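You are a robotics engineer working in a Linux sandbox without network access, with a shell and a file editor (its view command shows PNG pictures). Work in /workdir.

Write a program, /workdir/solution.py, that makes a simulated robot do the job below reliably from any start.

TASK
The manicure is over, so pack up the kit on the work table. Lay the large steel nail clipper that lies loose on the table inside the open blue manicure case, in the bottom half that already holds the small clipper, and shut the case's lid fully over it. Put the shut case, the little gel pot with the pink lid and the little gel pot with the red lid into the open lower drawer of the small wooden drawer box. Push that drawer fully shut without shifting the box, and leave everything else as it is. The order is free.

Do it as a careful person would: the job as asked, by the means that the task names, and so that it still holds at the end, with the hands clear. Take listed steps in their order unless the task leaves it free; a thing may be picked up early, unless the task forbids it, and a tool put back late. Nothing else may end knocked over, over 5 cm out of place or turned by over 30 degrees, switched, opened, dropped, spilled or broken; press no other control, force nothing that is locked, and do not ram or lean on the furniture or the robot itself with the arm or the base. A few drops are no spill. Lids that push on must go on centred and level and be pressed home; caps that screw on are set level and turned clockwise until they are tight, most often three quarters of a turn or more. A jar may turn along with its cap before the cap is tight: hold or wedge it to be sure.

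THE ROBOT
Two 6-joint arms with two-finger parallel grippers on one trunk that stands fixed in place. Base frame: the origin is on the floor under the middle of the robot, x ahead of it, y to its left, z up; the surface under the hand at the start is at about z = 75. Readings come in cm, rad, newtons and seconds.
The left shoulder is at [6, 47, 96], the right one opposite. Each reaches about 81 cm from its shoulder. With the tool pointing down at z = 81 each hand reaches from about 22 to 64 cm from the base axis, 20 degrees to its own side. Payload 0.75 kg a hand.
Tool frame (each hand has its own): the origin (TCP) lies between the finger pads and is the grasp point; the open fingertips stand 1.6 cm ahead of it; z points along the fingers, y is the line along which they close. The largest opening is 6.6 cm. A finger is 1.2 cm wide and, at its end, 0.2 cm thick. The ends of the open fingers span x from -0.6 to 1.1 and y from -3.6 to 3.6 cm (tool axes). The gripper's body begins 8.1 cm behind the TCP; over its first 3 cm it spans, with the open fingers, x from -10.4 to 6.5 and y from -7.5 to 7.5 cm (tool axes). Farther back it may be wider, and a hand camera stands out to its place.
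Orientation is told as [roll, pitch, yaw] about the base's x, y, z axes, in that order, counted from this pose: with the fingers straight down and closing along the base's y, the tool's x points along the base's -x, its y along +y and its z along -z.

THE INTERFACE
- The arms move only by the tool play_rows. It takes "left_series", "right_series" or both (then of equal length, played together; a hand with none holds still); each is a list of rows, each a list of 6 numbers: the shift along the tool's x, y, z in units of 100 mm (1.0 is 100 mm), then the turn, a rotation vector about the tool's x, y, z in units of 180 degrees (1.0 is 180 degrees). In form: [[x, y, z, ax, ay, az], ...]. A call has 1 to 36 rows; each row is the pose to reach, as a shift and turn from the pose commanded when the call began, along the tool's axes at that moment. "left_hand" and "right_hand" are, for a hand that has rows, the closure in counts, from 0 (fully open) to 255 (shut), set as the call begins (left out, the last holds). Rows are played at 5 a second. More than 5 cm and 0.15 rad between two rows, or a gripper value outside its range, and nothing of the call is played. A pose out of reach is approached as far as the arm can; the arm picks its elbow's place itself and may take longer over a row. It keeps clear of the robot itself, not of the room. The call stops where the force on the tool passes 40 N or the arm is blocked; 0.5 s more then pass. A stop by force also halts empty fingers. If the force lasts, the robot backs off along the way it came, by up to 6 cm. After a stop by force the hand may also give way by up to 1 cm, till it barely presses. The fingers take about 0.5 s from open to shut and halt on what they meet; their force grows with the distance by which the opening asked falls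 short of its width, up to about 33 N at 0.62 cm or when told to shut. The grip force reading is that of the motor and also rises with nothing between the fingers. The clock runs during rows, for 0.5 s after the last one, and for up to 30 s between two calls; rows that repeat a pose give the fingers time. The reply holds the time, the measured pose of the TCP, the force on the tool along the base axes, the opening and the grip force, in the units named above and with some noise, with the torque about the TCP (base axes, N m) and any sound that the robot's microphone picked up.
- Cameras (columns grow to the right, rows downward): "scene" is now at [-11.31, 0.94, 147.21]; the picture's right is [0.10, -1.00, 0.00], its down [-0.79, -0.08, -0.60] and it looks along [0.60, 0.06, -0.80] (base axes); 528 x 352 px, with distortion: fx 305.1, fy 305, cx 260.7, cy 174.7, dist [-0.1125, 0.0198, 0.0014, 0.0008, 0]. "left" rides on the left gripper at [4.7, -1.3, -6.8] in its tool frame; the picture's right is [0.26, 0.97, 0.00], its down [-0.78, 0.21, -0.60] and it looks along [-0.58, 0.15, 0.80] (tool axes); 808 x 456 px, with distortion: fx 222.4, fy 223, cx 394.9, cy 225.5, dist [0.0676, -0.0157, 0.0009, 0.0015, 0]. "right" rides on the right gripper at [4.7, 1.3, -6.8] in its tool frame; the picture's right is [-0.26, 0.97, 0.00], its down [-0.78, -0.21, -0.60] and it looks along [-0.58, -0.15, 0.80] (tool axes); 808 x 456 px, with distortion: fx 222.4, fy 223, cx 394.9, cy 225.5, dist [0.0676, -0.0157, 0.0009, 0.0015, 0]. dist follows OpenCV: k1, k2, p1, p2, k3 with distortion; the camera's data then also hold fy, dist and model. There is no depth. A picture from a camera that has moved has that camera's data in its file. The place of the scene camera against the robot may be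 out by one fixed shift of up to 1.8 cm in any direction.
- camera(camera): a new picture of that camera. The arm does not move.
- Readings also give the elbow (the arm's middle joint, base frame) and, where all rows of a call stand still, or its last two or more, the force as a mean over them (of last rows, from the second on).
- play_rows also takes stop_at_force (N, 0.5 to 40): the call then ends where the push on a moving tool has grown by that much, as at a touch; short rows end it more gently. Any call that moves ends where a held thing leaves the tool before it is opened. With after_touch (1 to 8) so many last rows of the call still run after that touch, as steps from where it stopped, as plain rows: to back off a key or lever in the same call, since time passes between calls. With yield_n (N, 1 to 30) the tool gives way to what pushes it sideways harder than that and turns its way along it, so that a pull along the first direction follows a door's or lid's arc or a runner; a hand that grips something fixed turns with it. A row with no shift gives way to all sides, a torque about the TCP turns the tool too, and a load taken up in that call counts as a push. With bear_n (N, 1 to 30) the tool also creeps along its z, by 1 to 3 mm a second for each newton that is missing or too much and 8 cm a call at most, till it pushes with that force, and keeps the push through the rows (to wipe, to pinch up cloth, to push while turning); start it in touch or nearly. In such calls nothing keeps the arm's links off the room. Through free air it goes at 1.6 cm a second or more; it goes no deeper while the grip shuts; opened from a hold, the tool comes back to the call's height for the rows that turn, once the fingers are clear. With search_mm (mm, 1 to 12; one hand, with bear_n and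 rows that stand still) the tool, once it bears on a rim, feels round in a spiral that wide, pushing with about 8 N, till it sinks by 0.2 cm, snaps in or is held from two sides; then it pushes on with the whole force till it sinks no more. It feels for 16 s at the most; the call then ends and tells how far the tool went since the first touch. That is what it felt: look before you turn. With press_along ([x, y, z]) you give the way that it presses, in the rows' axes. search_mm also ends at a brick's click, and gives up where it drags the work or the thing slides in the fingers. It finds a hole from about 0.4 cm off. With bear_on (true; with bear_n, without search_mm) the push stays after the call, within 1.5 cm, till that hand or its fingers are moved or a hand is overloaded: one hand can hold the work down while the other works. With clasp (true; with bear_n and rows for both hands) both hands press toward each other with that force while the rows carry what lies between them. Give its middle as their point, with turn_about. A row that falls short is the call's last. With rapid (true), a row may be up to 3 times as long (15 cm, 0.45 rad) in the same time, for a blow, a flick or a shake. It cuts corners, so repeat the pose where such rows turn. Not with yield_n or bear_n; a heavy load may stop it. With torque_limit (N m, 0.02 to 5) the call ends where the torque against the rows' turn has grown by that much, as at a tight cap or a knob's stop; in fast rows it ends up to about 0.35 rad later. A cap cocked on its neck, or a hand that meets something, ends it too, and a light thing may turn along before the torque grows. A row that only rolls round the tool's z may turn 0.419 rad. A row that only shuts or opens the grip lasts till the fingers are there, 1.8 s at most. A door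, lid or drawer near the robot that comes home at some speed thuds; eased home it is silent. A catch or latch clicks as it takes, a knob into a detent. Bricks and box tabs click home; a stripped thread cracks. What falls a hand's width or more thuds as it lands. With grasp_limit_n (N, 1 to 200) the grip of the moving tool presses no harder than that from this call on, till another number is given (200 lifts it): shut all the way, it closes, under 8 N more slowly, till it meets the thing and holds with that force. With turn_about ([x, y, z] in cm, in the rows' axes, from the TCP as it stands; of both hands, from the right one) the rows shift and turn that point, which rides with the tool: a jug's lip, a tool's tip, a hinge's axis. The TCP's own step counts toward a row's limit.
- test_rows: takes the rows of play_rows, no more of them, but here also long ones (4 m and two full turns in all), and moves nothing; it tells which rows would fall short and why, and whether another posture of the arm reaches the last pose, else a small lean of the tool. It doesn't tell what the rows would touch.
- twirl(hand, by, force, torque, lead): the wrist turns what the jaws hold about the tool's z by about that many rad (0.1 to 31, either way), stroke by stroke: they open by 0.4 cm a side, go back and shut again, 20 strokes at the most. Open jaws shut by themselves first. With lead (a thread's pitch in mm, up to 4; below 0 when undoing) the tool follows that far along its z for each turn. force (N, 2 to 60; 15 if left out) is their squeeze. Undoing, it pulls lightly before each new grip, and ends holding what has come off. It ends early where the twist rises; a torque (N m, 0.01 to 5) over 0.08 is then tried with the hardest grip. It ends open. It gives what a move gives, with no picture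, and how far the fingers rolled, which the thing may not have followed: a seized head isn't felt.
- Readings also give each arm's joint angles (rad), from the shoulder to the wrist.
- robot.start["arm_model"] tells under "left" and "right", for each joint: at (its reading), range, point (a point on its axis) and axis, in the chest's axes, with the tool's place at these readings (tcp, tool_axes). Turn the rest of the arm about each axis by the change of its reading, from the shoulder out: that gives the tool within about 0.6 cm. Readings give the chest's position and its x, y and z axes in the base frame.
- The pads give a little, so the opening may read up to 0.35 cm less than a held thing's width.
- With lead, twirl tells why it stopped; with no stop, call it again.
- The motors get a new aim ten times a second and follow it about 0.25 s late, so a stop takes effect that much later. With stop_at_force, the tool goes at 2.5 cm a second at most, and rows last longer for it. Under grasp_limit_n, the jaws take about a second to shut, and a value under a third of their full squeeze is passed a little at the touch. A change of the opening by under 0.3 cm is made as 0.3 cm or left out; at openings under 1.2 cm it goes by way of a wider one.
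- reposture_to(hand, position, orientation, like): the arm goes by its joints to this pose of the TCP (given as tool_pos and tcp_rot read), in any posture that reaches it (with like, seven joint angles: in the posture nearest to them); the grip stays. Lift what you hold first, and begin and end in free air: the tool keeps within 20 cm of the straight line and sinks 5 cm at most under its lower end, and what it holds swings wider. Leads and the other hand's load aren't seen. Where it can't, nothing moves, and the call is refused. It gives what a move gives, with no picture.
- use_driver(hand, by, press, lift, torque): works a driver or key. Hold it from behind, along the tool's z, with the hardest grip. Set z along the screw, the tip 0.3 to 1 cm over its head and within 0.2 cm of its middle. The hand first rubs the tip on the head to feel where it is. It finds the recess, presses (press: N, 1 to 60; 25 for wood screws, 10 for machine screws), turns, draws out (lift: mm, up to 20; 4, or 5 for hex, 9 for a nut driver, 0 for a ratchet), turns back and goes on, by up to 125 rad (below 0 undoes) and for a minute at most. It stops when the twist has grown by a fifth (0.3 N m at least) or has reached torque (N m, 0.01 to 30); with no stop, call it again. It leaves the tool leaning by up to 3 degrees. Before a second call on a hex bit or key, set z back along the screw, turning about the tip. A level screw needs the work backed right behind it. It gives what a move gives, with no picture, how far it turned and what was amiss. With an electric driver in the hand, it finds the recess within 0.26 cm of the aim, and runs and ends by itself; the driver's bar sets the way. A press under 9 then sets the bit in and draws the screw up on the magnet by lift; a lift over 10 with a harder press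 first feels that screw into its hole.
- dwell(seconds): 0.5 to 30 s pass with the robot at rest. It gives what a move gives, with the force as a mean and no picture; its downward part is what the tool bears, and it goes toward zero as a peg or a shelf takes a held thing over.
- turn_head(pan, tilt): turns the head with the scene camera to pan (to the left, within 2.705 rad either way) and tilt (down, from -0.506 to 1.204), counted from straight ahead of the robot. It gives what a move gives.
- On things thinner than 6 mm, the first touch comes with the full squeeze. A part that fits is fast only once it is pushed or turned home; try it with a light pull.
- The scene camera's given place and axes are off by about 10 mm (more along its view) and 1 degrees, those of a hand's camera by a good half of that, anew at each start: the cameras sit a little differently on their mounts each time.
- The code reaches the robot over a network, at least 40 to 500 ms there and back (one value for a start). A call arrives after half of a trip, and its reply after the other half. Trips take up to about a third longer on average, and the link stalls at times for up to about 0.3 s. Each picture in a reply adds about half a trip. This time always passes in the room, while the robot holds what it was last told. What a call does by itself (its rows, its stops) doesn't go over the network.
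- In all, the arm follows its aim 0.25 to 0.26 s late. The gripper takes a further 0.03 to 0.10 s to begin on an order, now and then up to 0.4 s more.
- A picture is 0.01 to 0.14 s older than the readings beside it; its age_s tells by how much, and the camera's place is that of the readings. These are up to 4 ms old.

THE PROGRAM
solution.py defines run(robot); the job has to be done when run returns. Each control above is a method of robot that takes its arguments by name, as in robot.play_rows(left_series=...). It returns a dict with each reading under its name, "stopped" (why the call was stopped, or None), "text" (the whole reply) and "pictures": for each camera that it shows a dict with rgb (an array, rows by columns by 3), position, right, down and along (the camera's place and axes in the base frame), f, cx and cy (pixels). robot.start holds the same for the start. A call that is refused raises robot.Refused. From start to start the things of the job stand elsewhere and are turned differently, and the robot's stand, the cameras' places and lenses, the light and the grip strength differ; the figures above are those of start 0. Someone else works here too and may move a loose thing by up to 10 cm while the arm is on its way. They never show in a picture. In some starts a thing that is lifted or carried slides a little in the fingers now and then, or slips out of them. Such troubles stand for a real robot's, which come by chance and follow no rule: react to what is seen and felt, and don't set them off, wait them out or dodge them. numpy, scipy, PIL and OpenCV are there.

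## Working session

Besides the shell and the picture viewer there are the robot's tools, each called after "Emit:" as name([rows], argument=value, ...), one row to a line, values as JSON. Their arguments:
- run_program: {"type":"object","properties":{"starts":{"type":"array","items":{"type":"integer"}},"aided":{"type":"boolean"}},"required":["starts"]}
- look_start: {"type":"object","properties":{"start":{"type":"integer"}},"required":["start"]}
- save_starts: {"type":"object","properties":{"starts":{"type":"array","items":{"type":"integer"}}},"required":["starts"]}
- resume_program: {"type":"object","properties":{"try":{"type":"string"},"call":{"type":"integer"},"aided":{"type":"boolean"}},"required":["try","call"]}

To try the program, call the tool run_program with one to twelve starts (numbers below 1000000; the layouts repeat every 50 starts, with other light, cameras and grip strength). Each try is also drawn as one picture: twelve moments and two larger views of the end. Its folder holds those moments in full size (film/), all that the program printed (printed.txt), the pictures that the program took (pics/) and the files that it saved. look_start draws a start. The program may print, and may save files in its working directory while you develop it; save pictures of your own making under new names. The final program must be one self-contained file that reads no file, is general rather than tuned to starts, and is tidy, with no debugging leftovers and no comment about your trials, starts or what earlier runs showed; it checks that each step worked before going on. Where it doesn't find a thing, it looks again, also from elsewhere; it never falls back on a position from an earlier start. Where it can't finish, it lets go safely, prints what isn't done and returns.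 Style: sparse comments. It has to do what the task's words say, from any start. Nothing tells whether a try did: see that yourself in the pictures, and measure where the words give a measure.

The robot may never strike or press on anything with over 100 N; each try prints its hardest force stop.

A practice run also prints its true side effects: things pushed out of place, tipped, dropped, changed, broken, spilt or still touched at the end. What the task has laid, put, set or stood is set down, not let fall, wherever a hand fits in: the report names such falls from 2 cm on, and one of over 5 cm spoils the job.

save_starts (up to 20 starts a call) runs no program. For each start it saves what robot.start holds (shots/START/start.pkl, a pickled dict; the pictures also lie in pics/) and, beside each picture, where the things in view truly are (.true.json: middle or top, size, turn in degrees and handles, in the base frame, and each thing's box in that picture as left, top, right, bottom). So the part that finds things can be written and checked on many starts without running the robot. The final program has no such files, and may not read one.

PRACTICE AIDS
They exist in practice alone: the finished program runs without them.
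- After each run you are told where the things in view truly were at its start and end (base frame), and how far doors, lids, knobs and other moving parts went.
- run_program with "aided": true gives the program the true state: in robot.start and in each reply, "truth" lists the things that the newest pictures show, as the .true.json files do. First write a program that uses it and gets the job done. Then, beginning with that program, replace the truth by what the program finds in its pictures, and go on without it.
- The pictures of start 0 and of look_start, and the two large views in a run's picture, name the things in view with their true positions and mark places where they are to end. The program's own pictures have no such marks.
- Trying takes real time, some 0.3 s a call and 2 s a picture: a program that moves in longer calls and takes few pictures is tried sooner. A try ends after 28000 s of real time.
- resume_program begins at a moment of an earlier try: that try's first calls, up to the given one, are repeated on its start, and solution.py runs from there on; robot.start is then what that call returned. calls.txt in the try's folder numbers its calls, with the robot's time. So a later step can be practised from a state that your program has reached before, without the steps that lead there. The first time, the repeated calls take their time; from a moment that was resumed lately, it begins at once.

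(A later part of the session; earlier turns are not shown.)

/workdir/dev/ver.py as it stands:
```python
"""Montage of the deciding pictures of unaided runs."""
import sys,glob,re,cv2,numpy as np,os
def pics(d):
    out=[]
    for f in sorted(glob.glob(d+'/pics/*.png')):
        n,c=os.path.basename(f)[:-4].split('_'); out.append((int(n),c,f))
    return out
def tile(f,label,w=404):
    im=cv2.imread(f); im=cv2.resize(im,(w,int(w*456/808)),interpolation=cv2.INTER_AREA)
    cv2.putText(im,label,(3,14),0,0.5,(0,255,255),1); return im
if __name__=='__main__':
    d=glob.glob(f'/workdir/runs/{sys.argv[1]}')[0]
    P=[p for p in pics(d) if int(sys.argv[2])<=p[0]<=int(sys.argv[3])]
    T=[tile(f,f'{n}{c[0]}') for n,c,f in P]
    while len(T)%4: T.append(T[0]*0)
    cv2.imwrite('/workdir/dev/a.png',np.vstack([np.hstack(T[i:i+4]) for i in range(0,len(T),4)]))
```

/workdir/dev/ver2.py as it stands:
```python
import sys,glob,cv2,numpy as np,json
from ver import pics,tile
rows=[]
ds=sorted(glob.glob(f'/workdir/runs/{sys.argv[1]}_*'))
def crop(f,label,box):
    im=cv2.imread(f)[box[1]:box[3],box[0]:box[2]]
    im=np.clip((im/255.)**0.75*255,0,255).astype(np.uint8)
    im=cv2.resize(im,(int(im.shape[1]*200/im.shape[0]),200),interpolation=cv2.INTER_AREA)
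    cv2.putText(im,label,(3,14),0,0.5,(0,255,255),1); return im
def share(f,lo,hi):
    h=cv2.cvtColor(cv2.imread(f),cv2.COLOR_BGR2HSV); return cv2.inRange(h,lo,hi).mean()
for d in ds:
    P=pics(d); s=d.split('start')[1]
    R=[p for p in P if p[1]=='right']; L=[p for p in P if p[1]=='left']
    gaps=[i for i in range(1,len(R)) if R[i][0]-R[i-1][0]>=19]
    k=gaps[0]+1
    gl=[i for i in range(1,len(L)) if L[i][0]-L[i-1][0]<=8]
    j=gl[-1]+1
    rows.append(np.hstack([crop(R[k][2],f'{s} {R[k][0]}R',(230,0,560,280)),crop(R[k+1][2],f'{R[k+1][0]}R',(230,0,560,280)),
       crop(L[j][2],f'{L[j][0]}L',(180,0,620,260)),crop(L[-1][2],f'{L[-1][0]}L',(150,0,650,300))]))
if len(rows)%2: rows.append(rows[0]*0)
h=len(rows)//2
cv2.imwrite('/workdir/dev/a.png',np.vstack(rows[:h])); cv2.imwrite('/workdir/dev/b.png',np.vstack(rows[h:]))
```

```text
truly, at the start (base frame, cm): large nail clipper middle [34.2, -26.0, 75.1], turned -19.0 degrees; manicure case middle [47.7, -21.1, 75.7], turned -79.0 degrees; blue manicure case lid middle [51.8, -20.3, 79.1], turned to 92.3 degrees (shut 0.0, open 180.0); inside of the drawer box lower drawer top [44.8, 10.0, 76.6], turned -90.0 degrees; pink gel pot middle [37.0, 32.0, 76.0], turned -90.0 degrees; red gel pot middle [27.0, 30.0, 76.0], turned -90.0 degrees; drawer box lower drawer middle [44.5, 10.0, 77.8], slid to 14.0 (shut 0.0, open 14.5); blue set pusher elastic middle [51.8, -20.1, 81.0], slid to -0.0 (shut 0.0, open 0.6); blue set ear pick elastic middle [51.6, -20.1, 79.9], slid to -0.0 (shut 0.0, open 0.6); blue set tweezers elastic middle [51.6, -20.1, 78.8], slid to -0.0 (shut 0.0, open 0.6); blue case clasp button middle [44.6, -21.7, 76.2], slid to -0.0 (shut 0.0, open 0.2); blue set file elastic middle [51.4, -20.2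, 77.5], slid to -0.0 (shut 0.0, open 0.6); drawer box upper drawer middle [58.5, 10.0, 84.4], slid to 0.0 (shut 0.0, open 14.5); blue set large clipper elastic middle [46.1, -19.9, 75.6], slid to -0.0 (shut 0.0, open 0.6); blue set small nail clipper lever middle [48.8, -19.9, 75.8], turned to -0.0 degrees (shut 0.0, open 174.0); blue set spare elastic middle [47.5, -19.7, 75.5], slid to -0.0 (shut 0.0, open 0.6)
truly, at the end (base frame, cm): drawer box lower drawer middle [58.5, 10.0, 77.8], slid to 0.0 (shut 0.0, open 14.5); gold ring middle [46.0, 35.7, 75.2], turned -90.0 degrees; silver ring middle [47.1, 33.1, 75.2], turned -90.0 degrees; gel brush middle [47.3, -50.0, 75.4], turned -86.0 degrees; lid middle [54.5, 32.5, 79.8], turned -70.0 degrees; soak bowl middle [52.5, 46.5, 78.4], turned -90.0 degrees; dial middle [56.0, -50.0, 79.8], turned to 0.0 degrees (shut 0.0, open 355.0); body butter jar middle [54.5, 32.5, 77.5], turned -70.0 degrees; blue gel pot lid middle [56.5, -39.9, 76.9], turned -76.0 degrees; kitchen timer middle [56.0, -50.0, 76.7], turned -90.0 degrees; blue gel pot middle [56.5, -39.9, 76.0], turned -76.0 degrees; practice nail on a white stand middle [40.0, -68.0, 76.6], turned -90.0 degrees; night light switch middle [33.6, -75.0, 81.4], turned to -10.0 degrees (shut -10.0, open 10.0); brush pot middle [59.5, -58.5, 79.9], turned -90.0 degrees; night light middle [33.2, -75.0, 77.3], turned -90.0 degrees; kettle switch middle [63.8, -46.7, 78.8], turned to 0.0 degrees (shut 0.0, open 14.0)
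truly, parts that move: blue manicure case lid turns from 0 (shut) to 180 (open) degrees: 92.3 at the start, -0 to 93.7 on the way, 1 at the end; drawer box lower drawer slides from 0 (shut) to 145 (open) mm: 140 at the start, -0 to 140 on the way, 0 at the end; blue set pusher elastic slides from 0 (shut) to 6 (open) mm: -0 at the start, -0 to -0 on the way, -0 at the end; blue set ear pick elastic slides from 0 (shut) to 6 (open) mm: -0 at the start, -0 to -0 on the way, -0 at the end; blue set tweezers elastic slides from 0 (shut) to 6 (open) mm: -0 at the start, -0 to -0 on the way, -0 at the end; blue case clasp button slides from 0 (shut) to 2 (open) mm: -0 at the start, -0 to -0 on the way, -0 at the end; blue set file elastic slides from 0 (shut) to 6 (open) mm: -0 at the start, -0 to -0 on the way, -0 at the end; drawer box upper drawer slides from 0 (shut) to 145 (open) mm: 0 at the start, 0 to 0 on the way, 0 at the end

start 90014: the program ran to its end; ended at 302 s after 171 calls; force stops 0; side effects: none; picture: runs/048_start90014/film.png
truly, at the start (base frame, cm): large nail clipper middle [36.2, -31.6, 75.1], turned 174.0 degrees; manicure case middle [37.0, -12.9, 75.7], turned 31.0 degrees; blue manicure case lid middle [34.9, -9.3, 79.1], turned to 92.3 degrees (shut 0.0, open 180.0); inside of the drawer box lower drawer top [44.8, 15.0, 76.6], turned -90.0 degrees; pink gel pot middle [37.0, 37.0, 76.0], turned -90.0 degrees; red gel pot middle [27.0, 35.0, 76.0], turned -90.0 degrees; drawer box lower drawer middle [44.5, 15.0, 77.8], slid to 14.0 (shut 0.0, open 14.5); lid middle [54.5, 37.5, 79.8], turned -70.0 degrees; drawer box upper drawer middle [58.5, 15.0, 84.4], slid to 0.0 (shut 0.0, open 14.5); body butter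 jar middle [54.5, 37.5, 77.5], turned -70.0 degrees; silver ring middle [47.1, 38.1, 75.2], turned -90.0 degrees; pink gel pot lid middle [37.0, 37.0, 76.9], turned -90.0 degrees; gold ring middle [46.0, 40.7, 75.2], turned -90.0 degrees; small drawer box middle [61.0, 15.0, 82.1], turned -90.0 degrees; blue set small nail clipper lever middle [35.5, -12.3, 75.8], turned to -0.0 degrees (shut 0.0, open 174.0); blue set small clipper elastic middle [35.1, -12.5, 75.7], slid to 0.24 (shut 0.0, open 0.6)
truly, at the end (base frame, cm): drawer box lower drawer middle [58.5, 15.0, 77.8], slid to 0.01 (shut 0.0, open 14.5); gold ring middle [46.0, 40.7, 75.2], turned -90.0 degrees; silver ring middle [47.1, 38.1, 75.2], turned -90.0 degrees; gel brush middle [47.3, -45.1, 75.4], turned -86.0 degrees; lid middle [54.5, 37.5, 79.8], turned -70.0 degrees; dial middle [56.0, -45.0, 79.8], turned to 0.0 degrees (shut 0.0, open 355.0); practice nail on a white stand middle [40.0, -63.0, 76.6], turned -90.0 degrees; night light switch middle [33.6, -70.0, 81.4], turned to -10.0 degrees (shut -10.0, open 10.0); body butter jar middle [54.5, 37.5, 77.5], turned -70.0 degrees; soak bowl middle [52.5, 51.5, 78.4], turned -90.0 degrees; kitchen timer middle [56.0, -45.0, 76.7], turned -90.0 degrees; night light middle [33.2, -70.0, 77.3], turned -90.0 degrees; blue gel pot lid middle [56.5, -34.9, 76.9], turned -76.0 degrees; blue gel pot middle [56.5, -34.9, 76.0], turned -76.0 degrees; practice nail on a black stand middle [40.0, -68.0, 76.6], turned -90.0 degrees; trinket dish middle [51.0, -61.5, 76.2], turned -90.0 degrees
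truly, parts that move: blue manicure case lid turns from 0 (shut) to 180 (open) degrees: 92.3 at the start, -0 to 93.2 on the way, 1 at the end; drawer box lower drawer slides from 0 (shut) to 145 (open) mm: 140 at the start, 0.1 to 140 on the way, 0.1 at the end; drawer box upper drawer slides from 0 (shut) to 145 (open) mm: 0 at the start, 0 to 0 on the way, 0 at the end; blue set small nail clipper lever turns from 0 (shut) to 174 (open) degrees: -0 at the start, -0 to -0 on the way, -0 at the end; blue set small clipper elastic slides from 0 (shut) to 6 (open) mm: 2.4 at the start, 2.4 to 2.4 on the way, 2.4 at the end; blue set small nail clipper jaw turns from 0 (shut) to 2 (open) degrees: -0 at the start, -0 to -0 on the way, -0 at the end; blue case clasp button slides from 0 (shut) to 2 (open) mm: -0 at the start, -0 to -0 on the way, -0 at the end; blue set spare elastic slides from 0 (shut) to 6 (open) mm: -0 at the start, -0 to -0 on the way, -0 at the end

start 90019: the program ran to its end; ended at 290 s after 171 calls; force stops 0; side effects: none; picture: runs/048_start90019/film.png
truly, at the start (base frame, cm): large nail clipper middle [54.7, -31.4, 75.1], turned -2.0 degrees; manicure case middle [53.2, -17.4, 75.7], turned 172.0 degrees; blue manicure case lid middle [52.5, -21.5, 79.1], turned to 92.3 degrees (shut 0.0, open 180.0); inside of the drawer box lower drawer top [49.8, 10.0, 76.6], turned -90.0 degrees; pink gel pot middle [42.0, 32.0, 76.0], turned -90.0 degrees; red gel pot middle [32.0, 30.0, 76.0], turned -90.0 degrees; drawer box lower drawer middle [49.5, 10.0, 77.8], slid to 14.0 (shut 0.0, open 14.5); night light switch middle [38.5, -75.0, 81.4], turned to -10.0 degrees (shut -10.0, open 10.0); night light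 middle [38.2, -75.0, 77.3], turned -90.0 degrees; lid middle [56.0, -80.0, 96.0], turned -90.0 degrees; practice nail on a black stand middle [45.0, -73.0, 76.6], turned -90.0 degrees; practice nail on a white stand middle [45.0, -68.0, 76.6], turned -90.0 degrees; practice nail on a green stand middle [45.0, -78.0, 76.6], turned -90.0 degrees; red gel pot lid middle [32.0, 30.0, 76.9], turned -90.0 degrees; water bottle middle [56.0, -80.0, 85.6], turned -90.0 degrees; pink gel pot lid middle [42.0, 32.0, 76.9], turned -90.0 degrees
truly, at the end (base frame, cm): drawer box lower drawer middle [63.4, 10.0, 77.8], slid to 0.06 (shut 0.0, open 14.5); gold ring middle [51.0, 35.7, 75.2], turned -90.0 degrees; gel brush middle [52.3, -50.1, 75.4], turned -86.0 degrees; silver ring middle [52.1, 33.1, 75.2], turned -90.0 degrees; lid middle [59.5, 32.5, 79.8], turned -70.0 degrees; soak bowl middle [57.5, 46.5, 78.4], turned -90.0 degrees; dial middle [61.0, -50.0, 79.8], turned to 0.0 degrees (shut 0.0, open 355.0); practice nail on a white stand middle [45.0, -68.0, 76.6], turned -90.0 degrees; night light switch middle [38.5, -75.0, 81.4], turned to -10.0 degrees (shut -10.0, open 10.0); body butter jar middle [59.5, 32.5, 77.5], turned -70.0 degrees; blue gel pot lid middle [61.5, -39.9, 76.9], turned -76.0 degrees; kitchen timer middle [61.0, -50.0, 76.7], turned -90.0 degrees; blue gel pot middle [61.5, -39.9, 76.0], turned -76.0 degrees; night light middle [38.2, -75.0, 77.3], turned -90.0 degrees; practice nail on a black stand middle [45.0, -73.0, 76.6], turned -90.0 degrees; trinket dish middle [56.0, -66.5, 76.2], turned -90.0 degrees
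truly, parts that move: blue manicure case lid turns from 0 (shut) to 180 (open) degrees: 92.3 at the start, -0 to 94.6 on the way, 1 at the end; drawer box lower drawer slides from 0 (shut) to 145 (open) mm: 140 at the start, 0.6 to 140 on the way, 0.6 at the end; night light switch turns from -10 (shut) to 10 (open) degrees: -10 at the start, -10 to -10 on the way, -10 at the end; blue set large nail clipper lever turns from 0 (shut) to 174 (open) degrees: -0 at the start, -0 to -0 on the way, -0 at the end; dial turns from 0 (shut) to 355 (open) degrees: 0 at the start, 0 to 0 on the way, 0 at the end; blue set large nail clipper jaw turns from 0 (shut) to 2 (open) degrees: -0 at the start, -0 to -0 on the way, -0 at the end; drawer box upper drawer slides from 0 (shut) to 145 (open) mm: 0 at the start, 0 to 0 on the way, 0 at the end; blue set pusher elastic slides from 0 (shut) to 6 (open) mm: -0 at the start, -0 to -0 on the way, -0 at the end

start 90023: the program ran to its end; ended at 277 s after 174 calls; force stops 0; side effects: none; picture: runs/048_start90023/film.png
truly, at the start (base frame, cm): manicure case middle [37.5, -26.1, 75.7], turned 96.0 degrees; blue manicure case lid middle [33.4, -26.5, 79.1], turned to 92.3 degrees (shut 0.0, open 180.0); inside of the drawer box lower drawer top [49.8, 10.0, 76.6], turned -90.0 degrees; pink gel pot middle [42.0, 32.0, 76.0], turned -90.0 degrees; red gel pot middle [32.0, 30.0, 76.0], turned -90.0 degrees; drawer box lower drawer middle [49.5, 10.0, 77.8], slid to 14.0 (shut 0.0, open 14.5); night light switch middle [38.5, -75.0, 81.4], turned to -10.0 degrees (shut -10.0, open 10.0); night light middle [38.2, -75.0, 77.3], turned -90.0 degrees; lid middle [56.0, -80.0, 96.0], turned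 -90.0 degrees; practice nail on a black stand middle [45.0, -73.0, 76.6], turned -90.0 degrees; practice nail on a green stand middle [45.0, -78.0, 76.6], turned -90.0 degrees; practice nail on a white stand middle [45.0, -68.0, 76.6], turned -90.0 degrees; water bottle middle [56.0, -80.0, 85.6], turned -90.0 degrees; red gel pot lid middle [32.0, 30.0, 76.9], turned -90.0 degrees; pink gel pot lid middle [42.0, 32.0, 76.9], turned -90.0 degrees; trinket dish middle [56.0, -66.5, 76.2], turned -90.0 degrees
truly, at the end (base frame, cm): drawer box lower drawer middle [63.5, 10.0, 77.8], slid to 0.0 (shut 0.0, open 14.5); gold ring middle [51.0, 35.7, 75.2], turned -90.0 degrees; gel brush middle [52.3, -50.1, 75.4], turned -86.0 degrees; silver ring middle [52.1, 33.1, 75.2], turned -90.0 degrees; lid middle [59.5, 32.5, 79.8], turned -70.0 degrees; soak bowl middle [57.5, 46.5, 78.4], turned -90.0 degrees; dial middle [61.0, -50.0, 79.8], turned to 0.0 degrees (shut 0.0, open 355.0); practice nail on a white stand middle [45.0, -68.0, 76.6], turned -90.0 degrees; blue gel pot lid middle [61.5, -39.9, 76.9], turned -76.0 degrees; night light switch middle [38.5, -75.0, 81.4], turned to -10.0 degrees (shut -10.0, open 10.0); body butter jar middle [59.5, 32.5, 77.5], turned -70.0 degrees; kitchen timer middle [61.0, -50.0, 76.7], turned -90.0 degrees; blue gel pot middle [61.5, -39.9, 76.0], turned -76.0 degrees; night light middle [38.2, -75.0, 77.3], turned -90.0 degrees; practice nail on a black stand middle [45.0, -73.0, 76.6], turned -90.0 degrees; trinket dish middle [56.0, -66.5, 76.2], turned -90.0 degrees
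truly, parts that move: blue manicure case lid turns from 0 (shut) to 180 (open) degrees: 92.3 at the start, -0 to 94 on the way, 1 at the end; drawer box lower drawer slides from 0 (shut) to 145 (open) mm: 140 at the start, -0 to 140 on the way, 0 at the end; night light switch turns from -10 (shut) to 10 (open) degrees: -10 at the start, -10 to -10 on the way, -10 at the end; blue set small clipper elastic slides from 0 (shut) to 6 (open) mm: 2.4 at the start, 2.4 to 2.4 on the way, 2.4 at the end; blue set small nail clipper lever turns from 0 (shut) to 174 (open) degrees: -0 at the start, -0 to -0 on the way, -0 at the end; blue set small nail clipper jaw turns from 0 (shut) to 2 (open) degrees: -0 at the start, -0 to -0 on the way, -0 at the end; blue set spare elastic slides from 0 (shut) to 6 (open) mm: -0 at the start, -0 to -0 on the way, -0 at the end; blue set large clipper elastic slides from 0 (shut) to 6 (open) mm: -0 at the start, -0 to 2.1 on the way, 2 at the end

start 90027: the program ran to its end; ended at 356 s after 186 calls; force stops 0; side effects: none; picture: runs/048_start90027/film.png
truly, at the start (base frame, cm): manicure case middle [49.3, -4.3, 75.7], turned -178.0 degrees; blue manicure case lid middle [49.4, -8.4, 79.1], turned to 92.3 degrees (shut 0.0, open 180.0); inside of the drawer box lower drawer top [44.8, 15.0, 76.6], turned -90.0 degrees; pink gel pot middle [37.0, 37.0, 76.0], turned -90.0 degrees; red gel pot middle [27.0, 35.0, 76.0], turned -90.0 degrees; drawer box lower drawer middle [44.5, 15.0, 77.8], slid to 14.0 (shut 0.0, open 14.5); lid middle [54.5, 37.5, 79.8], turned -70.0 degrees; pink gel pot lid middle [37.0, 37.0, 76.9], turned -90.0 degrees; blue set pusher elastic middle [49.6, -8.4, 81.0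], slid to -0.0 (shut 0.0, open 0.6); silver ring middle [47.1, 38.1, 75.2], turned -90.0 degrees; blue set ear pick elastic middle [49.6, -8.3, 79.9], slid to -0.0 (shut 0.0, open 0.6); gold ring middle [46.0, 40.7, 75.2], turned -90.0 degrees; body butter jar middle [54.5, 37.5, 77.5], turned -70.0 degrees; blue set tweezers elastic middle [49.6, -8.2, 78.8], slid to -0.0 (shut 0.0, open 0.6); red gel pot lid middle [27.0, 35.0, 76.9], turned -90.0 degrees; blue set file elastic middle [49.6, -8.0, 77.5], slid to -0.0 (shut 0.0, open 0.6)
truly, at the end (base frame, cm): drawer box lower drawer middle [58.5, 15.0, 77.8], slid to 0.0 (shut 0.0, open 14.5); gold ring middle [46.0, 40.7, 75.2], turned -90.0 degrees; gel brush middle [47.3, -45.0, 75.4], turned -86.0 degrees; silver ring middle [47.1, 38.1, 75.2], turned -90.0 degrees; lid middle [54.5, 37.5, 79.8], turned -70.0 degrees; dial middle [56.0, -45.0, 79.8], turned to 0.0 degrees (shut 0.0, open 355.0); practice nail on a white stand middle [40.0, -63.0, 76.6], turned -90.0 degrees; night light switch middle [33.6, -70.0, 81.4], turned to -10.0 degrees (shut -10.0, open 10.0); body butter jar middle [54.5, 37.5, 77.5], turned -70.0 degrees; kitchen timer middle [56.0, -45.0, 76.7], turned -90.0 degrees; soak bowl middle [52.5, 51.5, 78.4], turned -90.0 degrees; blue gel pot lid middle [56.5, -34.9, 76.9], turned -76.0 degrees; night light middle [33.2, -70.0, 77.3], turned -90.0 degrees; blue gel pot middle [56.5, -34.9, 76.0], turned -76.0 degrees; practice nail on a black stand middle [40.0, -68.0, 76.6], turned -90.0 degrees; trinket dish middle [51.0, -61.5, 76.2], turned -90.0 degrees
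truly, parts that move: blue manicure case lid turns from 0 (shut) to 180 (open) degrees: 92.3 at the start, -0 to 92.3 on the way, 1 at the end; drawer box lower drawer slides from 0 (shut) to 145 (open) mm: 140 at the start, -0 to 140 on the way, 0 at the end; blue set pusher elastic slides from 0 (shut) to 6 (open) mm: -0 at the start, -0 to -0 on the way, -0 at the end; blue set ear pick elastic slides from 0 (shut) to 6 (open) mm: -0 at the start, -0 to -0 on the way, -0 at the end; blue set tweezers elastic slides from 0 (shut) to 6 (open) mm: -0 at the start, -0 to -0 on the way, -0 at the end; blue set file elastic slides from 0 (shut) to 6 (open) mm: -0 at the start, -0 to -0 on the way, -0 at the end; blue case clasp button slides from 0 (shut) to 2 (open) mm: -0 at the start, -0 to -0 on the way, -0 at the end; blue set large nail clipper lever turns from 0 (shut) to 174 (open) degrees: -0 at the start, -0 to -0 on the way, -0 at the end

start 90032: the program ran to its end; ended at 343 s after 188 calls; force stops 0; side effects: none; picture: runs/048_start90032/film.png
truly, at the start (base frame, cm): large nail clipper middle [44.6, -29.3, 75.1], turned -27.0 degrees; manicure case middle [48.2, -14.0, 75.7], turned -70.0 degrees; blue manicure case lid middle [52.1, -12.6, 79.1], turned to 92.3 degrees (shut 0.0, open 180.0); inside of the drawer box lower drawer top [44.8, 15.0, 76.6], turned -90.0 degrees; pink gel pot middle [37.0, 37.0, 76.0], turned -90.0 degrees; red gel pot middle [27.0, 35.0, 76.0], turned -90.0 degrees; drawer box lower drawer middle [44.5, 15.0, 77.8], slid to 14.0 (shut 0.0, open 14.5); drawer box upper drawer middle [58.5, 15.0, 84.4], slid to 0.0 (shut 0.0, open 14.5); small drawer box middle [61.0, 15.0, 82.1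], turned -90.0 degrees; pink gel pot lid middle [37.0, 37.0, 76.9], turned -90.0 degrees; blue set pusher elastic middle [52.0, -12.4, 81.0], slid to -0.0 (shut 0.0, open 0.6); red gel pot lid middle [27.0, 35.0, 76.9], turned -90.0 degrees; blue case clasp button middle [45.2, -15.0, 76.2], slid to -0.0 (shut 0.0, open 0.2); blue set ear pick elastic middle [51.9, -12.4, 79.9], slid to -0.0 (shut 0.0, open 0.6); blue set large clipper elastic middle [46.4, -13.1, 75.6], slid to -0.0 (shut 0.0, open 0.6); blue set tweezers elastic middle [51.8, -12.4, 78.8], slid to -0.0 (shut 0.0, open 0.6)
truly, at the end (base frame, cm): drawer box lower drawer middle [58.5, 15.0, 77.8], slid to 0.0 (shut 0.0, open 14.5); gold ring middle [46.0, 40.7, 75.2], turned -90.0 degrees; gel brush middle [47.3, -45.1, 75.4], turned -86.0 degrees; silver ring middle [47.1, 38.1, 75.2], turned -90.0 degrees; lid middle [54.5, 37.5, 79.8], turned -70.0 degrees; dial middle [56.0, -45.0, 79.8], turned to 0.0 degrees (shut 0.0, open 355.0); practice nail on a white stand middle [40.0, -63.0, 76.6], turned -90.0 degrees; night light switch middle [33.6, -70.0, 81.4], turned to -10.0 degrees (shut -10.0, open 10.0); body butter jar middle [54.5, 37.5, 77.5], turned -70.0 degrees; kitchen timer middle [56.0, -45.0, 76.7], turned -90.0 degrees; soak bowl middle [52.5, 51.5, 78.4], turned -90.0 degrees; night light middle [33.2, -70.0, 77.3], turned -90.0 degrees; blue gel pot lid middle [56.5, -34.9, 76.9], turned -76.0 degrees; blue gel pot middle [56.5, -34.9, 76.0], turned -76.0 degrees; practice nail on a black stand middle [40.0, -68.0, 76.6], turned -90.0 degrees; trinket dish middle [51.0, -61.5, 76.2], turned -90.0 degrees
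truly, parts that move: blue manicure case lid turns from 0 (shut) to 180 (open) degrees: 92.3 at the start, -0 to 92.4 on the way, 1 at the end; drawer box lower drawer slides from 0 (shut) to 145 (open) mm: 140 at the start, 0 to 140 on the way, 0 at the end; drawer box upper drawer slides from 0 (shut) to 145 (open) mm: 0 at the start, 0 to 0 on the way, 0 at the end; blue set pusher elastic slides from 0 (shut) to 6 (open) mm: -0 at the start, -0 to -0 on the way, -0 at the end; blue case clasp button slides from 0 (shut) to 2 (open) mm: -0 at the start, -0 to -0 on the way, -0 at the end; blue set ear pick elastic slides from 0 (shut) to 6 (open) mm: -0 at the start, -0 to -0 on the way, -0 at the end; blue set large clipper elastic slides from 0 (shut) to 6 (open) mm: -0 at the start, -0 to 2.1 on the way, 2 at the end; blue set tweezers elastic slides from 0 (shut) to 6 (open) mm: -0 at the start, -0 to -0 on the way, -0 at the end

start 90037: the program ran to its end; ended at 287 s after 172 calls; force stops 0; side effects: none; picture: runs/048_start90037/film.png
truly, at the start (base frame, cm): large nail clipper middle [44.1, -14.9, 75.1], turned 38.0 degrees; manicure case middle [40.8, -4.8, 75.7], turned 43.0 degrees; blue manicure case lid middle [38.0, -1.7, 79.1], turned to 92.3 degrees (shut 0.0, open 180.0); inside of the drawer box lower drawer top [49.8, 15.0, 76.6], turned -90.0 degrees; pink gel pot middle [42.0, 37.0, 76.0], turned -90.0 degrees; red gel pot middle [32.0, 35.0, 76.0], turned -90.0 degrees; drawer box lower drawer middle [49.5, 15.0, 77.8], slid to 14.0 (shut 0.0, open 14.5); blue set small nail clipper lever middle [39.2, -4.5, 75.8], turned to -0.0 degrees (shut 0.0, open 174.0); blue set small clipper elastic middle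 [38.9, -4.8, 75.7], slid to 0.24 (shut 0.0, open 0.6); blue set small nail clipper jaw middle [39.1, -4.6, 75.7], turned to -0.0 degrees (shut 0.0, open 2.0); small nail clipper middle [38.8, -4.9, 75.5], turned 43.0 degrees; blue set spare elastic middle [39.7, -5.8, 75.5], slid to -0.0 (shut 0.0, open 0.6); blue set large clipper elastic middle [40.7, -6.8, 75.6], slid to -0.0 (shut 0.0, open 0.6); blue case clasp button middle [43.0, -7.2, 76.2], slid to -0.0 (shut 0.0, open 0.2); blue set large nail clipper lever middle [44.6, -14.5, 75.4], turned to -0.0 degrees (shut 0.0, open 174.0); blue set large nail clipper jaw middle [44.5, -14.6, 75.3], turned to -0.0 degrees (shut 0.0, open 2.0)
truly, at the end (base frame, cm): drawer box lower drawer middle [63.5, 15.0, 77.8], slid to 0.0 (shut 0.0, open 14.5); gold ring middle [51.0, 40.7, 75.2], turned -90.0 degrees; gel brush middle [52.3, -45.0, 75.4], turned -86.0 degrees; silver ring middle [52.1, 38.1, 75.2], turned -90.0 degrees; night light switch middle [38.6, -70.0, 81.4], turned to -10.0 degrees (shut -10.0, open 10.0); practice nail on a white stand middle [45.0, -63.0, 76.6], turned -90.0 degrees; night light middle [38.2, -70.0, 77.3], turned -90.0 degrees; lid middle [59.5, 37.5, 79.8], turned -70.0 degrees; dial middle [61.0, -45.0, 79.8], turned to 0.0 degrees (shut 0.0, open 355.0); body butter jar middle [59.5, 37.5, 77.5], turned -70.0 degrees; practice nail on a black stand middle [45.0, -68.0, 76.6], turned -90.0 degrees; soak bowl middle [57.5, 51.5, 78.4], turned -90.0 degrees; kitchen timer middle [61.0, -45.0, 76.7], turned -90.0 degrees; blue gel pot lid middle [61.5, -34.9, 76.9], turned -76.0 degrees; trinket dish middle [56.0, -61.5, 76.2], turned -90.0 degrees; blue gel pot middle [61.5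, -34.9, 76.0], turned -76.0 degrees
truly, parts that move: blue manicure case lid turns from 0 (shut) to 180 (open) degrees: 92.3 at the start, 0.2 to 93.8 on the way, 1 at the end; drawer box lower drawer slides from 0 (shut) to 145 (open) mm: 140 at the start, -0 to 140 on the way, 0 at the end; blue set small nail clipper lever turns from 0 (shut) to 174 (open) degrees: -0 at the start, -0 to -0 on the way, -0 at the end; blue set small clipper elastic slides from 0 (shut) to 6 (open) mm: 2.4 at the start, 2.4 to 2.4 on the way, 2.4 at the end; blue set small nail clipper jaw turns from 0 (shut) to 2 (open) degrees: -0 at the start, -0 to -0 on the way, -0 at the end; blue set spare elastic slides from 0 (shut) to 6 (open) mm: -0 at the start, -0 to -0 on the way, -0 at the end; blue set large clipper elastic slides from 0 (shut) to 6 (open) mm: -0 at the start, -0 to 2 on the way, 2 at the end; blue case clasp button slides from 0 (shut) to 2 (open) mm: -0 at the start, -0 to -0 on the way, -0 at the end

start 90042: the program ran to its end; ended at 280 s after 171 calls; force stops 0; side effects: none; picture: runs/048_start90042/film.png
truly, at the start (base frame, cm): large nail clipper middle [41.9, -39.0, 75.1], turned -95.0 degrees; manicure case middle [48.2, -20.0, 75.7], turned 55.0 degrees; blue manicure case lid middle [44.7, -17.6, 79.1], turned to 92.3 degrees (shut 0.0, open 180.0); inside of the drawer box lower drawer top [49.8, 15.0, 76.6], turned -90.0 degrees; pink gel pot middle [42.0, 37.0, 76.0], turned -90.0 degrees; red gel pot middle [32.0, 35.0, 76.0], turned -90.0 degrees; drawer box lower drawer middle [49.5, 15.0, 77.8], slid to 14.0 (shut 0.0, open 14.5); red gel pot lid middle [32.0, 35.0, 76.9], turned -90.0 degrees; blue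 set large clipper elastic middle [48.5, -22.0, 75.6], slid to -0.0 (shut 0.0, open 0.6); pink gel pot lid middle [42.0, 37.0, 76.9], turned -90.0 degrees; drawer box upper drawer middle [63.5, 15.0, 84.4], slid to 0.0 (shut 0.0, open 14.5); blue set large nail clipper lever middle [41.8, -39.6, 75.4], turned to -0.0 degrees (shut 0.0, open 174.0); blue set large nail clipper jaw middle [41.9, -39.5, 75.3], turned to -0.0 degrees (shut 0.0, open 2.0); small drawer box middle [66.0, 15.0, 82.1], turned -90.0 degrees; silver ring middle [52.1, 38.1, 75.2], turned -90.0 degrees; lid middle [59.5, 37.5, 79.8], turned -70.0 degrees
truly, at the end (base frame, cm): drawer box lower drawer middle [63.5, 15.0, 77.8], slid to 0.01 (shut 0.0, open 14.5); gold ring middle [51.0, 40.7, 75.2], turned -90.0 degrees; gel brush middle [52.3, -45.1, 75.4], turned -86.0 degrees; silver ring middle [52.1, 38.1, 75.2], turned -90.0 degrees; night light switch middle [38.6, -70.0, 81.4], turned to -10.0 degrees (shut -10.0, open 10.0); practice nail on a white stand middle [45.0, -63.0, 76.6], turned -90.0 degrees; lid middle [59.5, 37.5, 79.8], turned -70.0 degrees; night light middle [38.2, -70.0, 77.3], turned -90.0 degrees; dial middle [61.0, -45.0, 79.8], turned to 0.0 degrees (shut 0.0, open 355.0); body butter jar middle [59.5, 37.5, 77.5], turned -70.0 degrees; soak bowl middle [57.5, 51.5, 78.4], turned -90.0 degrees; practice nail on a black stand middle [45.0, -68.0, 76.6], turned -90.0 degrees; kitchen timer middle [61.0, -45.0, 76.7], turned -90.0 degrees; blue gel pot lid middle [61.5, -34.9, 76.9], turned -76.0 degrees; blue gel pot middle [61.5, -34.9, 76.0], turned -76.0 degrees; trinket dish middle [56.0, -61.5, 76.2], turned -90.0 degrees
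truly, parts that move: blue manicure case lid turns from 0 (shut) to 180 (open) degrees: 92.3 at the start, -0 to 93.6 on the way, 1 at the end; drawer box lower drawer slides from 0 (shut) to 145 (open) mm: 140 at the start, 0.1 to 140 on the way, 0.1 at the end; blue set large clipper elastic slides from 0 (shut) to 6 (open) mm: -0 at the start, -0 to 2 on the way, 1.4 at the end; drawer box upper drawer slides from 0 (shut) to 145 (open) mm: 0 at the start, 0 to 0 on the way, 0 at the end; blue set large nail clipper lever turns from 0 (shut) to 174 (open) degrees: -0 at the start, -0 to -0 on the way, -0 at the end; blue set large nail clipper jaw turns from 0 (shut) to 2 (open) degrees: -0 at the start, -0 to -0 on the way, -0 at the end; night light switch turns from -10 (shut) to 10 (open) degrees: -10 at the start, -10 to -10 on the way, -10 at the end; sixty second key slides from 0 (shut) to 2 (open) mm: -0 at the start, -0 to -0 on the way, -0 at the end

start 90048: the program ran to its end; ended at 317 s after 174 calls; force stops 0; side effects: none; picture: runs/048_start90048/film.png
truly, at the start (base frame, cm): large nail clipper middle [45.8, -33.5, 75.1], turned 138.0 degrees; manicure case middle [37.2, -19.4, 75.7], turned -99.0 degrees; blue manicure case lid middle [41.3, -20.1, 79.1], turned to 92.3 degrees (shut 0.0, open 180.0); inside of the drawer box lower drawer top [44.8, 15.0, 76.6], turned -90.0 degrees; pink gel pot middle [37.0, 37.0, 76.0], turned -90.0 degrees; red gel pot middle [27.0, 35.0, 76.0], turned -90.0 degrees; drawer box lower drawer middle [44.5, 15.0, 77.8], slid to 14.0 (shut 0.0, open 14.5); blue set pusher elastic middle [41.3, -19.9, 81.0], slid to -0.0 (shut 0.0, open 0.6); blue set ear pick elastic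 middle [41.2, -19.8, 79.9], slid to -0.0 (shut 0.0, open 0.6); drawer box upper drawer middle [58.5, 15.0, 84.4], slid to 0.0 (shut 0.0, open 14.5); blue set tweezers elastic middle [41.1, -19.8, 78.8], slid to -0.0 (shut 0.0, open 0.6); blue case clasp button middle [34.1, -18.9, 76.2], slid to -0.0 (shut 0.0, open 0.2); blue set file elastic middle [41.0, -19.8, 77.5], slid to -0.0 (shut 0.0, open 0.6); blue set large clipper elastic middle [36.1, -17.8, 75.6], slid to -0.0 (shut 0.0, open 0.6); blue set spare elastic middle [37.4, -18.0, 75.5], slid to -0.0 (shut 0.0, open 0.6); blue set small nail clipper lever middle [38.7, -18.6, 75.8], turned to -0.0 degrees (shut 0.0, open 174.0)
truly, at the end (base frame, cm): drawer box lower drawer middle [58.5, 15.0, 77.8], slid to 0.0 (shut 0.0, open 14.5); gold ring middle [46.0, 40.7, 75.2], turned -90.0 degrees; gel brush middle [47.3, -45.0, 75.4], turned -86.0 degrees; silver ring middle [47.1, 38.1, 75.2], turned -90.0 degrees; lid middle [54.5, 37.5, 79.8], turned -70.0 degrees; dial middle [56.0, -45.0, 79.8], turned to 0.0 degrees (shut 0.0, open 355.0); practice nail on a white stand middle [40.0, -63.0, 76.6], turned -90.0 degrees; night light switch middle [33.6, -70.0, 81.4], turned to -10.0 degrees (shut -10.0, open 10.0); body butter jar middle [54.5, 37.5, 77.5], turned -70.0 degrees; soak bowl middle [52.5, 51.5, 78.4], turned -90.0 degrees; kitchen timer middle [56.0, -45.0, 76.7], turned -90.0 degrees; blue gel pot lid middle [56.5, -34.9, 76.9], turned -76.0 degrees; night light middle [33.2, -70.0, 77.3], turned -90.0 degrees; blue gel pot middle [56.5, -34.9, 76.0], turned -76.0 degrees; practice nail on a black stand middle [40.0, -68.0, 76.6], turned -90.0 degrees; trinket dish middle [51.0, -61.5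, 76.2], turned -90.0 degrees
truly, parts that move: blue manicure case lid turns from 0 (shut) to 180 (open) degrees: 92.3 at the start, -0 to 93.3 on the way, 1 at the end; drawer box lower drawer slides from 0 (shut) to 145 (open) mm: 140 at the start, -0 to 140 on the way, 0 at the end; blue set pusher elastic slides from 0 (shut) to 6 (open) mm: -0 at the start, -0 to -0 on the way, -0 at the end; blue set ear pick elastic slides from 0 (shut) to 6 (open) mm: -0 at the start, -0 to -0 on the way, -0 at the end; drawer box upper drawer slides from 0 (shut) to 145 (open) mm: 0 at the start, 0 to 0 on the way, 0 at the end; blue set tweezers elastic slides from 0 (shut) to 6 (open) mm: -0 at the start, -0 to -0 on the way, -0 at the end; blue case clasp button slides from 0 (shut) to 2 (open) mm: -0 at the start, -0 to -0 on the way, -0 at the end; blue set file elastic slides from 0 (shut) to 6 (open) mm: -0 at the start, -0 to -0 on the way, -0 at the end
```

```bash
cd /workdir/dev; python3 ver2.py 048; cat ../runs/048_*/printed.txt; ls ../runs/048_start90006/pics | grep png | tr '\n' ' '; cd ..; python3 - <<'E'
import sys; sys.path.insert(0,'dev')
from ver import pics,tile
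import numpy as np,cv2
P=[p for p in pics('runs/048_start90006') if p[1]=='left' and p[0]>90]
T=[tile(f,f'{n}{c[0]}',320) for n,c,f in P]
while len(T)%5: T.append(T[0]*0)
cv2.imwrite('dev/c.png',np.vstack([np.hstack(T[i:i+5]) for i in range(0,len(T),5)]))
E
```

```text
Trying again: the left arm was stopped: stopped in row 8 (left hand): the held thing left the tool; the commanded pose is now the measured one.
000_left.png 000_right.png 000_scene.png 003_left.png 006_right.png 007_scene.png 008_scene.png 010_left.png 015_right.png 018_scene.png 020_right.png 023_right.png 046_right.png 062_right.png 073_right.png 075_right.png 078_right.png 080_right.png 086_right.png 103_left.png 107_left.png 109_left.png 111_left.png 121_left.png 123_left.png 125_left.png 127_left.png 133_left.png 147_left.png 149_left.png 151_left.png 154_left.png 160_left.png 175_left.png 177_left.png 180_left.png 186_left.png 200_left.png 212_left.png 222_left.png 
```

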